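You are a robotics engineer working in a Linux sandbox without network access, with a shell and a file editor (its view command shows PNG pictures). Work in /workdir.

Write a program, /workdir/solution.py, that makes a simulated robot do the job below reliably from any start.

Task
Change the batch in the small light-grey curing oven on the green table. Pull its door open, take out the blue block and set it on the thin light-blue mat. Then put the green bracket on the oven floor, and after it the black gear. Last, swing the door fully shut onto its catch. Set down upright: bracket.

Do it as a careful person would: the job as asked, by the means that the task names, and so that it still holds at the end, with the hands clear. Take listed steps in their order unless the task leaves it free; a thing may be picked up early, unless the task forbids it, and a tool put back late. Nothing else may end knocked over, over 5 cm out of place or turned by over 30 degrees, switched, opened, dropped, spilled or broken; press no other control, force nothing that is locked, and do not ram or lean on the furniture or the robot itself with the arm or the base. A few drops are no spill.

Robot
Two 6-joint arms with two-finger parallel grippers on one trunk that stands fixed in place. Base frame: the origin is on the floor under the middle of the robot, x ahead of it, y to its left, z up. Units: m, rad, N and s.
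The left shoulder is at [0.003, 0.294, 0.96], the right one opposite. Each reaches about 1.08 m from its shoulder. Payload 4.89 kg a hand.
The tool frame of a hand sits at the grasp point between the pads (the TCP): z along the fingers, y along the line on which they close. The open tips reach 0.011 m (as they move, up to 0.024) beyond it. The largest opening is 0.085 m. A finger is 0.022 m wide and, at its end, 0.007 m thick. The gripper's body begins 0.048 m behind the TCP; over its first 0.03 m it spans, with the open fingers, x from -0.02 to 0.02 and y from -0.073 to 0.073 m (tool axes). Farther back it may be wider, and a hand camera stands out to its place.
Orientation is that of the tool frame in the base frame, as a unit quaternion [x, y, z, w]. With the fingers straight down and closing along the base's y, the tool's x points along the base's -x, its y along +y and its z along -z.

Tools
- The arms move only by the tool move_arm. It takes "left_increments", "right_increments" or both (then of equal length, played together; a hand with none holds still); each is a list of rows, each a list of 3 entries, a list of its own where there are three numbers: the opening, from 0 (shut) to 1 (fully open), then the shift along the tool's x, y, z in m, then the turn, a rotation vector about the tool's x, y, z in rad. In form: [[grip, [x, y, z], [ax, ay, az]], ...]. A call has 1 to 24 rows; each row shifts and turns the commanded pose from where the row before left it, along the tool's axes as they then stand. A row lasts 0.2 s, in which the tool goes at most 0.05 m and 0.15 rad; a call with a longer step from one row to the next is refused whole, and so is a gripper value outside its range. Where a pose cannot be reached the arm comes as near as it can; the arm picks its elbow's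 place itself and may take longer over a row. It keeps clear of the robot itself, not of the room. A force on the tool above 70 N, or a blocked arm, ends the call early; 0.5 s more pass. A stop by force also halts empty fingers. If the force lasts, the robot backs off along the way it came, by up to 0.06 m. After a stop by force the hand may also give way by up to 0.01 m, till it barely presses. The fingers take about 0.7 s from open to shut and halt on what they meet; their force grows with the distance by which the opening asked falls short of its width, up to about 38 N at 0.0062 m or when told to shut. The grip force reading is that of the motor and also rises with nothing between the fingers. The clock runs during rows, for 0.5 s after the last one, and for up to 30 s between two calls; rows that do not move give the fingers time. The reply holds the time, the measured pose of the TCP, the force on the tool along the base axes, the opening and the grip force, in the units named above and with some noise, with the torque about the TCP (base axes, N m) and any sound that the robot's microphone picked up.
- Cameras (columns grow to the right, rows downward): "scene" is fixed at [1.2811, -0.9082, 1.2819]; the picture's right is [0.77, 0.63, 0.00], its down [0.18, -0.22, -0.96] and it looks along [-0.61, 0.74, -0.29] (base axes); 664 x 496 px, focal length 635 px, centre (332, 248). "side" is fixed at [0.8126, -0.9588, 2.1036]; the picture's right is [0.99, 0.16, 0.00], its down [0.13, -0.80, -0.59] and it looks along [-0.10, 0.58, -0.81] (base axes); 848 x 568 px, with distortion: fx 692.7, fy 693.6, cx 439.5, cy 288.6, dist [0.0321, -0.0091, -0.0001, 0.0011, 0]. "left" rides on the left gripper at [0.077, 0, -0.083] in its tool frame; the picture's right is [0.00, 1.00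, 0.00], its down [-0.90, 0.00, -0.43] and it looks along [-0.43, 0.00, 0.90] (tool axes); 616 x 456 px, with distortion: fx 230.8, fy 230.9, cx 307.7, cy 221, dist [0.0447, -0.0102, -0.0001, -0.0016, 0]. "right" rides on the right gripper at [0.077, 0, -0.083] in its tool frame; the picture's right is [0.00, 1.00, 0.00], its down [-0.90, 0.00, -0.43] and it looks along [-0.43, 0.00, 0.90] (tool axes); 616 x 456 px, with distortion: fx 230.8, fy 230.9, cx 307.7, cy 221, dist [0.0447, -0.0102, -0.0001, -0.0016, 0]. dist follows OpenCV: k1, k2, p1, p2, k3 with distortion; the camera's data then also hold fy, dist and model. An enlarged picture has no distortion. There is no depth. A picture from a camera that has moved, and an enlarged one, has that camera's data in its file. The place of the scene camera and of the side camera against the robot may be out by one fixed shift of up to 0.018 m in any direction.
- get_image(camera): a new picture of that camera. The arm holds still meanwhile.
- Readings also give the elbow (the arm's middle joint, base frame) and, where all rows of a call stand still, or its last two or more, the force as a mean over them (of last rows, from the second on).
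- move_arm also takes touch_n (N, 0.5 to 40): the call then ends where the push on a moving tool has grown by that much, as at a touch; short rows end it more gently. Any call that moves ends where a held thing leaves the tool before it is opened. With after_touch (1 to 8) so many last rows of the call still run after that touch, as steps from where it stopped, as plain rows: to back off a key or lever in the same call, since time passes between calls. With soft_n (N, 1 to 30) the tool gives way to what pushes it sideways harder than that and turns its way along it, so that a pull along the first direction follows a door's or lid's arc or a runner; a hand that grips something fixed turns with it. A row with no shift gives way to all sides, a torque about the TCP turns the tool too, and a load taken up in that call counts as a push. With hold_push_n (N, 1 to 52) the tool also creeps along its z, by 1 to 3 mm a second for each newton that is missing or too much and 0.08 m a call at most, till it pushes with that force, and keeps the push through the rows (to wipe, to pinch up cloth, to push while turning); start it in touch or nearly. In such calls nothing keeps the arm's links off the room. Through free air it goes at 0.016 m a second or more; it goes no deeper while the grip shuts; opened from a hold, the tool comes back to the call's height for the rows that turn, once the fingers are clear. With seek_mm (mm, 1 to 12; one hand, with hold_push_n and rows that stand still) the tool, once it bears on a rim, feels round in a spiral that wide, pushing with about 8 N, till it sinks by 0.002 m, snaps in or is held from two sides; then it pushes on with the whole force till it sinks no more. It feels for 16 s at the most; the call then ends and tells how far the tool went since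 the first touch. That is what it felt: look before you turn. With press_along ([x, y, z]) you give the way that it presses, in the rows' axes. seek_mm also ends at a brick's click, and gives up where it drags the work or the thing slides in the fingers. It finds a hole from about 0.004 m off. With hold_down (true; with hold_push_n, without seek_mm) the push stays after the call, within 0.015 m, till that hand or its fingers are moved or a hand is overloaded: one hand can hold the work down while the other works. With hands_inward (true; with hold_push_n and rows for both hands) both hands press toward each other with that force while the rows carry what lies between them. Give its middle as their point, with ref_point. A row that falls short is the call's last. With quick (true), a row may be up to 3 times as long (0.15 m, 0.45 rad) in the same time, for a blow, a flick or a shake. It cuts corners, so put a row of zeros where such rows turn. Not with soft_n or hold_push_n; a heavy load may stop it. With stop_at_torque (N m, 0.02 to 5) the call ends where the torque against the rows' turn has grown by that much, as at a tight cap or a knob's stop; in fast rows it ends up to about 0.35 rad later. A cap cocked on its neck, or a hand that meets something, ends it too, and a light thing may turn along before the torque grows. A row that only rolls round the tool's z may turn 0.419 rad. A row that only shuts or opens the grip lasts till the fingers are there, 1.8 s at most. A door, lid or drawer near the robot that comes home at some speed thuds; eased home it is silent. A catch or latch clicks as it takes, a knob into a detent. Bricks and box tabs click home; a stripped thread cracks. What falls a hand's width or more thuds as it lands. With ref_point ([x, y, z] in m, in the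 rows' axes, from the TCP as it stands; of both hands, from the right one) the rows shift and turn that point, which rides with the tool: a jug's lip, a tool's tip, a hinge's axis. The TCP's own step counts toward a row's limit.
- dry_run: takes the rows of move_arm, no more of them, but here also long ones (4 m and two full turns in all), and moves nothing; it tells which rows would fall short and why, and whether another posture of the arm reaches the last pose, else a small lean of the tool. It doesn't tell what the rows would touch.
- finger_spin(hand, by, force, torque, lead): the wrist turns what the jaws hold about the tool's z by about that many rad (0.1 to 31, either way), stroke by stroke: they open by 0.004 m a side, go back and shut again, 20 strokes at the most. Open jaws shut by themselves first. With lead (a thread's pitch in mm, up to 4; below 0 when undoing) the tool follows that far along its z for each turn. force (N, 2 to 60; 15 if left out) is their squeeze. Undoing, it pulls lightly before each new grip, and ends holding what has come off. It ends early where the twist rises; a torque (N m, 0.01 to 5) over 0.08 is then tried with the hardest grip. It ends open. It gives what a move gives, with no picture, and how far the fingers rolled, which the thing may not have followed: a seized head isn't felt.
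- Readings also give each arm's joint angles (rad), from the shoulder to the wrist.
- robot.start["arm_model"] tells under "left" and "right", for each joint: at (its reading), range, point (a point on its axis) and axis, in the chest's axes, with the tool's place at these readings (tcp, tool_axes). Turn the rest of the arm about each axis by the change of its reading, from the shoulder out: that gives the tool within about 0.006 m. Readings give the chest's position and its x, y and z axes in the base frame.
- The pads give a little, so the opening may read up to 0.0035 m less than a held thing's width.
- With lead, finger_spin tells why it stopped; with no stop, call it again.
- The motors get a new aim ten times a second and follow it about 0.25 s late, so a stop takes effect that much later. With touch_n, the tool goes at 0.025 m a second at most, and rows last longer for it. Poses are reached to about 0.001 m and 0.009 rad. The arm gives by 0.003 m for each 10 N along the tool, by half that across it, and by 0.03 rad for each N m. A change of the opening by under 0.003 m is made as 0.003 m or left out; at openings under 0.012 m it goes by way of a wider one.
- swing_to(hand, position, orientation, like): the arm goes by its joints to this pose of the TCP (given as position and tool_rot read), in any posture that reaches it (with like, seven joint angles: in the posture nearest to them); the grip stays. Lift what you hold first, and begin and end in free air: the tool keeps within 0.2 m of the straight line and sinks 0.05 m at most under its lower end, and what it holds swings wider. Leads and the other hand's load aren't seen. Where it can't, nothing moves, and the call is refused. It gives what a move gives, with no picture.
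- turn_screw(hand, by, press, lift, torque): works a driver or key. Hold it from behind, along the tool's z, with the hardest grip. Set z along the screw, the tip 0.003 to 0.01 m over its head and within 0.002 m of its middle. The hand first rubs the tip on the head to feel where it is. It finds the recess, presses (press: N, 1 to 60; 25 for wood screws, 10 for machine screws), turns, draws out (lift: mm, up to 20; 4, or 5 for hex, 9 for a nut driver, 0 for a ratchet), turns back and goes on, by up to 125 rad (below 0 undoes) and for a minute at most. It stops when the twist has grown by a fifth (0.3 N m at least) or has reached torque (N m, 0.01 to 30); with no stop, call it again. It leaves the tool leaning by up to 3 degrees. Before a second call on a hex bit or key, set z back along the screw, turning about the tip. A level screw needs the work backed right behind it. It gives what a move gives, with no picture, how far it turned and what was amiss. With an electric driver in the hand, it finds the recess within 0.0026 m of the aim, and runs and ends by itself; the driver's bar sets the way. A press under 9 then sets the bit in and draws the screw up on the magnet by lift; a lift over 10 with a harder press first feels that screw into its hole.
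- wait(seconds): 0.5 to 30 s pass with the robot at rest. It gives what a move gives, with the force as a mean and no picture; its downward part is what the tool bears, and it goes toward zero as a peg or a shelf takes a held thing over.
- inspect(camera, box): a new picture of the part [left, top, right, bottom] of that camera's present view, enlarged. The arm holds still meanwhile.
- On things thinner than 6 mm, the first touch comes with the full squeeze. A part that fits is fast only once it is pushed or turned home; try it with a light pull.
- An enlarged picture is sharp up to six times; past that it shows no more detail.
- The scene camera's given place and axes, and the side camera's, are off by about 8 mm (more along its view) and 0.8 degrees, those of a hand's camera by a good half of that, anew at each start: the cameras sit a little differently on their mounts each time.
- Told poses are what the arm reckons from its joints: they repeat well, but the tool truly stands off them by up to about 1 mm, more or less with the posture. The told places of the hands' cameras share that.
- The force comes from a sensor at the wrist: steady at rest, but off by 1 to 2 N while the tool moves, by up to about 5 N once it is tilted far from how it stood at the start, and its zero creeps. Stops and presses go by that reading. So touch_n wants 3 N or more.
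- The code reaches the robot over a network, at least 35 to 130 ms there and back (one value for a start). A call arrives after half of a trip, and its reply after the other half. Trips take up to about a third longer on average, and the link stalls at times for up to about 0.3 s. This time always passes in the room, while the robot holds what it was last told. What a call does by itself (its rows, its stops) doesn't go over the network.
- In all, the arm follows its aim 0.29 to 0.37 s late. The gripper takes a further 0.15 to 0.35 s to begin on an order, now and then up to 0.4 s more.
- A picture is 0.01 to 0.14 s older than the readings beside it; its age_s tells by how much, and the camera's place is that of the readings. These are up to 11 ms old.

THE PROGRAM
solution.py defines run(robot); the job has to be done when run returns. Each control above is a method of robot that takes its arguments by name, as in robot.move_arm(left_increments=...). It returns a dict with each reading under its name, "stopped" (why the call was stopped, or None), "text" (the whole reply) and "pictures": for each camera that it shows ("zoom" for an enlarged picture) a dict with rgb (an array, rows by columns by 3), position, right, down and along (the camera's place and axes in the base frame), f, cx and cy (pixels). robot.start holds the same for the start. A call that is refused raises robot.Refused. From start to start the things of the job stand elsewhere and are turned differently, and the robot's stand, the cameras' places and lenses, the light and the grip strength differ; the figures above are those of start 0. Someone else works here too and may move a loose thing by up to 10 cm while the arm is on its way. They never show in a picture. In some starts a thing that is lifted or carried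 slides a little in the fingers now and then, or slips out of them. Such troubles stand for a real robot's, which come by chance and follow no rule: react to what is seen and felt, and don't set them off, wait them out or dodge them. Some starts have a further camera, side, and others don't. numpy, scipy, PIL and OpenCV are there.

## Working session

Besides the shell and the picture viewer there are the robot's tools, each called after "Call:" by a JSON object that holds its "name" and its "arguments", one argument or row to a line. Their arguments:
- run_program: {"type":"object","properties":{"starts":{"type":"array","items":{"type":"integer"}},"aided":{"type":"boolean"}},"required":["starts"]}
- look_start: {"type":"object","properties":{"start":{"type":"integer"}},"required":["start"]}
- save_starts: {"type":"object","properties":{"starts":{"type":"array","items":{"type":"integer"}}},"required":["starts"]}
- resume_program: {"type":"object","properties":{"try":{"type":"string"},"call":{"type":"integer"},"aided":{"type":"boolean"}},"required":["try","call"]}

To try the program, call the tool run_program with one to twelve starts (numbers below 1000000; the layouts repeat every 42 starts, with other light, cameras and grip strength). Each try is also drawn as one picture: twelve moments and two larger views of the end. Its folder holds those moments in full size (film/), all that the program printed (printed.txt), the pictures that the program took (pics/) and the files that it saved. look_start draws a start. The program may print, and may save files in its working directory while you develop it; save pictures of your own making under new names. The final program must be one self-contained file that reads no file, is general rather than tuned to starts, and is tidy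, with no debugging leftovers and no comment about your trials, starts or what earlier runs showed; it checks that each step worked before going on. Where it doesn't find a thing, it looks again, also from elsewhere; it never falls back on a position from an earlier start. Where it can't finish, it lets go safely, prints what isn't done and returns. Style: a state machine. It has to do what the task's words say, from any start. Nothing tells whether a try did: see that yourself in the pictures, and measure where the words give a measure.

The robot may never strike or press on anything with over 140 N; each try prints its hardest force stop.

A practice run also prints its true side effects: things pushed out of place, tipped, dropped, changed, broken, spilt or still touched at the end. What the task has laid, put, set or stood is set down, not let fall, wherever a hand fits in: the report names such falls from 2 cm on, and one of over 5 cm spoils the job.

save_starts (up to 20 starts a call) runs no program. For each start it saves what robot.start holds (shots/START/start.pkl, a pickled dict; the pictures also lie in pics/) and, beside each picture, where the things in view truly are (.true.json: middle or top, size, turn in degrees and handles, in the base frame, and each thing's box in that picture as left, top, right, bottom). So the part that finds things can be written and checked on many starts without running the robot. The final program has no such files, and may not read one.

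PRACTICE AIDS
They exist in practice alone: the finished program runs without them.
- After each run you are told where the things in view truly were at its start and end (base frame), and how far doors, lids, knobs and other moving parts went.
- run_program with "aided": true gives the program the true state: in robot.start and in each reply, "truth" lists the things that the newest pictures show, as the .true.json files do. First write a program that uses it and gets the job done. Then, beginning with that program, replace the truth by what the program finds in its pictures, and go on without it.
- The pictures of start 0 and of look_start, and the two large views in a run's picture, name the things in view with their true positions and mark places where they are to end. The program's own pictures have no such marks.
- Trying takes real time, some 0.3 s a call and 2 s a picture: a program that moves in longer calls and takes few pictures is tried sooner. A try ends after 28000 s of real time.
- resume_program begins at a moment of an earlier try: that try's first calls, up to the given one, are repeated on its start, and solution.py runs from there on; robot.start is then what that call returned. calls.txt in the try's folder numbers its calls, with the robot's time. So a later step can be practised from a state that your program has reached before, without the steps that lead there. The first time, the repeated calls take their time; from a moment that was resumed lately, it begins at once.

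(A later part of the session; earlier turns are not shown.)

Call:
{"name": "run_program", "arguments": {
  "starts": [301,343,385,310,352]
}}

```text
start 301: the program ran to its end; ended at 548 s after 310 calls; force stops 0; side effects: none; picture: runs/065_start301/film.png
truly, at the start (base frame, m): curing oven door middle [0.388, -0.856, 1.049], turned to 0.0 degrees (shut 0.0, open 105.0); powder-coated block middle [0.483, -1.01, 0.952], turned -160.0 degrees; repair mat middle [0.296, -0.679, 0.901], turned 45.0 degrees; freshly painted bracket middle [0.035, -0.8, 0.93], turned 110.0 degrees; greasy gear middle [0.208, -0.838, 0.92], turned 111.0 degrees; curing oven dial middle [0.248, -0.997, 1.03], turned to -0.0 degrees (shut 0.0, open 270.0); strap buckle middle [0.259, -0.62, 0.909], turned 53.0 degrees
truly, at the end (base frame, m): curing oven door middle [0.388, -0.856, 1.049], turned to 0.0 degrees (shut 0.0, open 105.0); powder-coated block middle [0.345, -0.729, 0.915], turned 135.0 degrees; repair mat middle [0.296, -0.679, 0.901], turned 45.0 degrees; freshly painted bracket middle [0.468, -0.982, 0.97], turned -150.0 degrees; floor of the curing oven top [0.488, -0.969, 0.94], turned -135.0 degrees; greasy gear middle [0.375, -0.962, 0.96], turned 130.0 degrees
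truly, parts that move: curing oven door turns from 0 (shut) to 105 (open) degrees: 0 at the start, 0 to 103.1 on the way, 0 at the end; curing oven dial turns from 0 (shut) to 270 (open) degrees: -0 at the start, -0 to -0 on the way, -0 at the end; glue gun switch turns from 0 (shut) to 50 (open) degrees: -0 at the start, -0 to -0 on the way, -0 at the end; glue gun trigger slides from 0 (shut) to 3 (open) mm: -0 at the start, -0 to -0 on the way, -0 at the end; glue stick slides from 0 (shut) to 45 (open) mm: 0 at the start, 0 to 0 on the way, 0 at the end; assembly table left top drawer slides from 0 (shut) to 383 (open) mm: 0 at the start, 0 to 0 on the way, 0 at the end; assembly table left second drawer slides from 0 (shut) to 383 (open) mm: 0 at the start, 0 to 0 on the way, 0 at the end; assembly table left third drawer slides from 0 (shut) to 383 (open) mm: 0 at the start, 0 to 0 on the way, 0 at the end
Trouble: stopped in row 5 (right hand): the held thing left the tool; the commanded pose is now the measured one
Done: the block is on the mat, the bracket and the gear are in the oven, and its door is shut.

start 343: the program ran to its end; ended at 518 s after 288 calls; force stops 0; side effects: none; picture: runs/065_start343/film.png
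truly, at the start (base frame, m): curing oven door middle [0.388, -0.856, 1.049], turned to 0.0 degrees (shut 0.0, open 105.0); repair mat middle [0.296, -0.679, 0.901], turned 45.0 degrees; freshly painted bracket middle [0.035, -0.8, 0.93], turned 110.0 degrees; floor of the curing oven top [0.488, -0.969, 0.94], turned -135.0 degrees; greasy gear middle [0.208, -0.838, 0.92], turned 111.0 degrees
truly, at the end (base frame, m): curing oven door middle [0.388, -0.856, 1.049], turned to 0.0 degrees (shut 0.0, open 105.0); powder-coated block middle [0.32, -0.74, 0.915], turned 121.0 degrees; repair mat middle [0.296, -0.679, 0.901], turned 45.0 degrees; freshly painted bracket middle [0.469, -0.983, 0.97], turned -150.0 degrees; floor of the curing oven top [0.488, -0.969, 0.94], turned -135.0 degrees; greasy gear middle [0.373, -0.965, 0.96], turned 125.0 degrees
truly, parts that move: curing oven door turns from 0 (shut) to 105 (open) degrees: 0 at the start, 0 to 103 on the way, 0 at the end; curing oven dial turns from 0 (shut) to 270 (open) degrees: -0 at the start, -0 to -0 on the way, -0 at the end; glue gun switch turns from 0 (shut) to 50 (open) degrees: -0 at the start, -0 to -0 on the way, -0 at the end; glue gun trigger slides from 0 (shut) to 3 (open) mm: -0 at the start, -0 to -0 on the way, -0 at the end; glue stick slides from 0 (shut) to 45 (open) mm: 0 at the start, 0 to 0 on the way, 0 at the end; assembly table left top drawer slides from 0 (shut) to 383 (open) mm: 0 at the start, 0 to 0 on the way, 0 at the end; assembly table left second drawer slides from 0 (shut) to 383 (open) mm: 0 at the start, 0 to 0 on the way, 0 at the end; assembly table left third drawer slides from 0 (shut) to 383 (open) mm: 0 at the start, 0 to 0 on the way, 0 at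 the end
Done: the block is on the mat, the bracket and the gear are in the oven, and its door is shut.

start 385: the program ran to its end; ended at 588 s after 342 calls; force stops 0; side effects: none; picture: runs/065_start385/film.png
truly, at the start (base frame, m): curing oven door middle [0.388, -0.856, 1.049], turned to 0.0 degrees (shut 0.0, open 105.0); powder-coated block middle [0.483, -1.01, 0.952], turned -160.0 degrees; repair mat middle [0.296, -0.679, 0.901], turned 45.0 degrees; freshly painted bracket middle [0.035, -0.8, 0.93], turned 110.0 degrees; greasy gear middle [0.208, -0.838, 0.92], turned 111.0 degrees; strap buckle middle [0.259, -0.62, 0.909], turned 53.0 degrees
truly, at the end (base frame, m): curing oven door middle [0.388, -0.856, 1.049], turned to 0.0 degrees (shut 0.0, open 105.0); powder-coated block middle [0.34, -0.759, 0.915], turned 120.0 degrees; repair mat middle [0.296, -0.679, 0.901], turned 45.0 degrees; freshly painted bracket middle [0.467, -0.979, 0.97], turned -149.0 degrees; floor of the curing oven top [0.488, -0.969, 0.94], turned -135.0 degrees; greasy gear middle [0.409, -0.926, 0.96], turned 137.0 degrees
truly, parts that move: curing oven door turns from 0 (shut) to 105 (open) degrees: 0 at the start, 0 to 102.6 on the way, 0 at the end; curing oven dial turns from 0 (shut) to 270 (open) degrees: -0 at the start, -0 to -0 on the way, -0 at the end; glue gun switch turns from 0 (shut) to 50 (open) degrees: -0 at the start, -0 to -0 on the way, -0 at the end; glue gun trigger slides from 0 (shut) to 3 (open) mm: -0 at the start, -0 to -0 on the way, -0 at the end; glue stick slides from 0 (shut) to 45 (open) mm: 0 at the start, 0 to 0 on the way, 0 at the end; assembly table left top drawer slides from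 0 (shut) to 383 (open) mm: 0 at the start, 0 to 0 on the way, 0 at the end; assembly table left second drawer slides from 0 (shut) to 383 (open) mm: 0 at the start, 0 to 0 on the way, 0 at the end; assembly table left third drawer slides from 0 (shut) to 383 (open) mm: 0 at the start, 0 to 0 on the way, 0 at the end
Trouble: stopped in row 5 (right hand): the held thing left the tool; the commanded pose is now the measured one
Done: the block is on the mat, the bracket and the gear are in the oven, and its door is shut.

start 310: the program ran to its end; ended at 464 s after 263 calls; force stops 0; side effects: none; picture: runs/065_start310/film.png
truly, at the start (base frame, m): curing oven door middle [0.432, 0.882, 1.049], turned to 0.0 degrees (shut 0.0, open 105.0); repair mat middle [0.281, 0.766, 0.901], turned 135.0 degrees; freshly painted bracket middle [0.349, 0.606, 0.93], turned 37.0 degrees; greasy gear middle [0.548, 0.66, 0.92], turned 162.0 degrees
truly, at the end (base frame, m): curing oven door middle [0.432, 0.882, 1.049], turned to 0.0 degrees (shut 0.0, open 105.0); powder-coated block middle [0.293, 0.784, 0.915], turned 91.0 degrees; repair mat middle [0.281, 0.766, 0.901], turned 135.0 degrees; freshly painted bracket middle [0.473, 0.983, 0.97], turned 0.0 degrees; greasy gear middle [0.53, 0.902, 0.96], turned 163.0 degrees
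truly, parts that move: curing oven door turns from 0 (shut) to 105 (open) degrees: 0 at the start, 0 to 102.6 on the way, 0 at the end; curing oven dial turns from 0 (shut) to 270 (open) degrees: -0 at the start, -0 to -0 on the way, -0 at the end; glue gun switch turns from 0 (shut) to 50 (open) degrees: -0 at the start, -0 to -0 on the way, -0 at the end; glue gun trigger slides from 0 (shut) to 3 (open) mm: -0 at the start, -0 to -0 on the way, -0 at the end; heat gun switch turns from 0 (shut) to 50 (open) degrees: -0 at the start, -0 to -0 on the way, -0 at the end; glue stick slides from 0 (shut) to 45 (open) mm: 0 at the start, 0 to 0 on the way, 0 at the end; assembly table left top drawer slides from 0 (shut) to 383 (open) mm: 0 at the start, 0 to 0 on the way, 0 at the end; assembly table left second drawer slides from 0 (shut) to 383 (open) mm: 0 at the start, 0 to 0 on the way, 0 at the end
Done: the block is on the mat, the bracket and the gear are in the oven, and its door is shut.

start 352: the program ran to its end; ended at 402 s after 233 calls; force stops 0; side effects: none; picture: runs/065_start352/film.png
truly, at the start (base frame, m): curing oven door middle [0.432, 0.882, 1.049], turned to 0.0 degrees (shut 0.0, open 105.0); powder-coated block middle [0.503, 1.051, 0.952], turned 22.0 degrees; repair mat middle [0.281, 0.766, 0.901], turned 135.0 degrees; freshly painted bracket middle [0.349, 0.606, 0.93], turned 37.0 degrees; greasy gear middle [0.548, 0.66, 0.92], turned 162.0 degrees; strap buckle middle [0.222, 0.728, 0.909], turned 143.0 degrees
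truly, at the end (base frame, m): curing oven door middle [0.432, 0.882, 1.049], turned to 0.0 degrees (shut 0.0, open 105.0); powder-coated block middle [0.32, 0.827, 0.915], turned 45.0 degrees; repair mat middle [0.281, 0.766, 0.901], turned 135.0 degrees; freshly painted bracket middle [0.478, 0.986, 0.97], turned 0.0 degrees; greasy gear middle [0.535, 0.9, 0.96], turned -168.0 degrees
truly, parts that move: curing oven door turns from 0 (shut) to 105 (open) degrees: 0 at the start, 0 to 102.3 on the way, 0 at the end; curing oven dial turns from 0 (shut) to 270 (open) degrees: -0 at the start, -0 to -0 on the way, -0 at the end; glue gun switch turns from 0 (shut) to 50 (open) degrees: -0 at the start, -0 to -0 on the way, -0 at the end; glue gun trigger slides from 0 (shut) to 3 (open) mm: -0 at the start, -0 to -0 on the way, -0 at the end; heat gun switch turns from 0 (shut) to 50 (open) degrees: -0 at the start, -0 to -0 on the way, -0 at the end; glue stick slides from 0 (shut) to 45 (open) mm: 0 at the start, 0 to 0 on the way, 0 at the end; assembly table left top drawer slides from 0 (shut) to 383 (open) mm: 0 at the start, 0 to 0 on the way, 0 at the end; assembly table left second drawer slides from 0 (shut) to 383 (open) mm: 0 at the start, 0 to 0 on the way, 0 at the end
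Done: the block is on the mat, the bracket and the gear are in the oven, and its door is shut.
```

View /workdir/runs/065_start301/film.png

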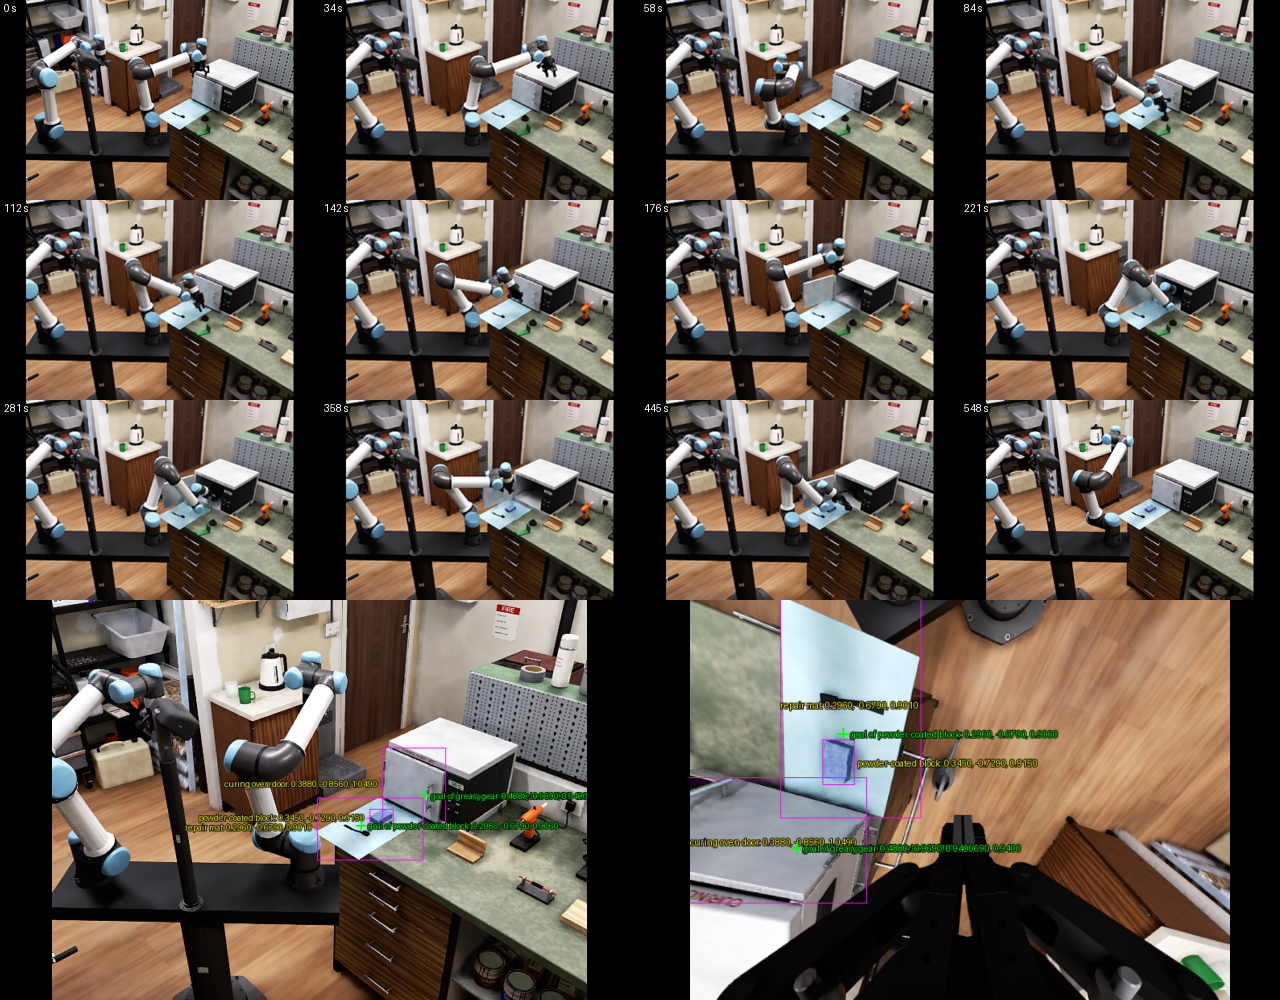

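```bash
cd /workdir; cat dev/seq.py dev/ends.py; ls runs/065_start301/pics/*.png | wc -l; ls runs/065_start385/pics/*.png | wc -l; grep -l "left the tool" runs/05[3-9]*/printed.txt runs/06*/printed.txt | while read f; do echo $f $(grep -o "row [0-9]*" $f | tr '\n' ' '); done; ls -d runs/05[3-9]* runs/06* | wc -l
```

```text
import sys,glob,re
from PIL import Image, ImageDraw
d,a,n=sys.argv[1],int(sys.argv[2]),int(sys.argv[3])
fs=sorted(glob.glob(f'/workdir/runs/{d}/pics/*.png'),key=lambda f:int(re.match(r'\d+',f.split('/')[-1]).group()))
fs=[f for f in fs if int(re.match(r'\d+',f.split('/')[-1]).group())>=a][:n]
W=Image.new('RGB',(4*400,((len(fs)+3)//4)*296))
for k,f in enumerate(fs):
    im=Image.open(f).convert('RGB').resize((400,296));ImageDraw.Draw(im).text((4,4),f.split('/')[-1],fill='red');W.paste(im,(400*(k%4),296*(k//4)))
W.save('/workdir/dev/m1.png')
import sys,glob,re
from PIL import Image, ImageDraw
# last pictures the program took: review (2 inside + 2 of the block), door views, final view
rows=[]
for d in sys.argv[1:]:
    fs=sorted(glob.glob(f'/workdir/runs/{d}/pics/*.png'),key=lambda f:int(re.match(r'\d+',f.split('/')[-1]).group()))
    rows.append([(d,f) for f in (fs[-7],fs[-6],fs[-5],fs[-1])])
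W=Image.new('RGB',(4*400,len(rows)*296))
for j,r in enumerate(rows):
    for k,(d,f) in enumerate(r):
        im=Image.open(f).convert('RGB').resize((400,296)).point(lambda v:255*(v/255)**0.7);ImageDraw.Draw(im).text((4,4),d+' '+f.split('/')[-1],fill='yellow');W.paste(im,(400*k,296*j))
W.save('/workdir/dev/m1.png')
87
97
runs/060_start300/printed.txt row 10
runs/065_start301/printed.txt row 5
runs/065_start385/printed.txt row 5
29
```

```bash
cd /workdir; for s in 301 385; do ls runs/065_start$s/pics/*.png | sed 's/.*\///' | tr '\n' ' ' | cut -c1-520; echo; sed -n 28,75p runs/065_start$s/calls.txt | awk '{printf "%s:%s:%s ",$1,$2,substr($4,1,1)}'; echo; done; python3 dev/seq.py 065_start301 36 12; cp dev/m1.png dev/m2.png;  python3 dev/seq.py 065_start385 36 12
```

```text
000_left.png 000_right.png 000_scene.png 000_side.png 005_right.png 008_right.png 013_right.png 019_right.png 023_right.png 028_right.png 034_right.png 038_right.png 043_right.png 046_right.png 050_right.png 058_right.png 061_right.png 065_right.png 068_right.png 073_right.png 077_right.png 080_right.png 093_right.png 097_right.png 116_right.png 119_right.png 122_right.png 126_right.png 129_right.png 130_zoom.png 133_right.png 134_zoom.png 139_right.png 140_zoom.png 144_right.png 145_zoom.png 148_right.png 149_zoom

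28:65.2:w 29:65.2:g 30:67.6:m 31:71.1:m 32:72.2:w 33:72.3:g 34:74.7:m 35:75.7:w 36:75.8:g 37:79.0:m 38:80.1:w 39:80.2:g 40:82.5:m 41:84.5:m 42:89.2:m 43:92.3:m 44:93.3:w 45:93.4:g 46:94.6:m 47:95.7:w 48:95.8:g 49:97.0:m 50:98.1:w 51:98.2:g 52:100.0:m 53:101.0:w 54:101.1:g 55:105.9:m 56:107.7:m 57:108.7:w 58:108.8:g 59:111.2:m 60:112.3:w 61:112.3:g 62:115.5:m 63:116.6:w 64:116.7:g 65:119.0:m 66:120.8:m 67:122.5:m 68:126.0:m 69:127.6:m 70:131.9:m 71:133.7:m 72:138.8:m 73:139.9:w 74:140.0:g 75:141.8:m 
000_left.png 000_right.png 000_scene.png 000_side.png 005_right.png 008_right.png 013_right.png 019_right.png 023_right.png 026_right.png 030_right.png 033_right.png 039_right.png 042_right.png 046_right.png 052_right.png 055_right.png 060_right.png 064_right.png 068_right.png 077_right.png 080_right.png 084_right.png 088_right.png 107_right.png 110_right.png 113_right.png 117_right.png 120_right.png 121_zoom.png 124_right.png 125_zoom.png 129_right.png 130_zoom.png 134_right.png 135_zoom.png 138_right.png 139_zoom

28:51.7:m 29:56.9:m 30:58.0:w 31:58.1:g 32:59.7:m 33:60.8:w 34:61.0:g 35:64.9:m 36:66.1:w 37:66.2:g 38:68.0:m 39:69.5:m 40:73.1:m 41:74.2:w 42:74.4:g 43:76.0:m 44:77.1:w 45:77.2:g 46:80.5:m 47:82.1:m 48:83.2:w 49:83.3:g 50:84.9:m 51:86.0:w 52:86.2:g 53:90.1:m 54:91.2:w 55:91.4:g 56:93.0:m 57:94.7:m 58:96.9:m 59:98.5:m 60:100.9:m 61:102.0:w 62:102.2:g 63:105.4:m 64:106.5:w 65:106.6:g 66:107.6:m 67:108.7:w 68:108.9:g 69:112.7:m 70:113.8:w 71:113.9:g 72:118.8:m 73:120.5:m 74:124.1:m 75:125.6:m 
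```

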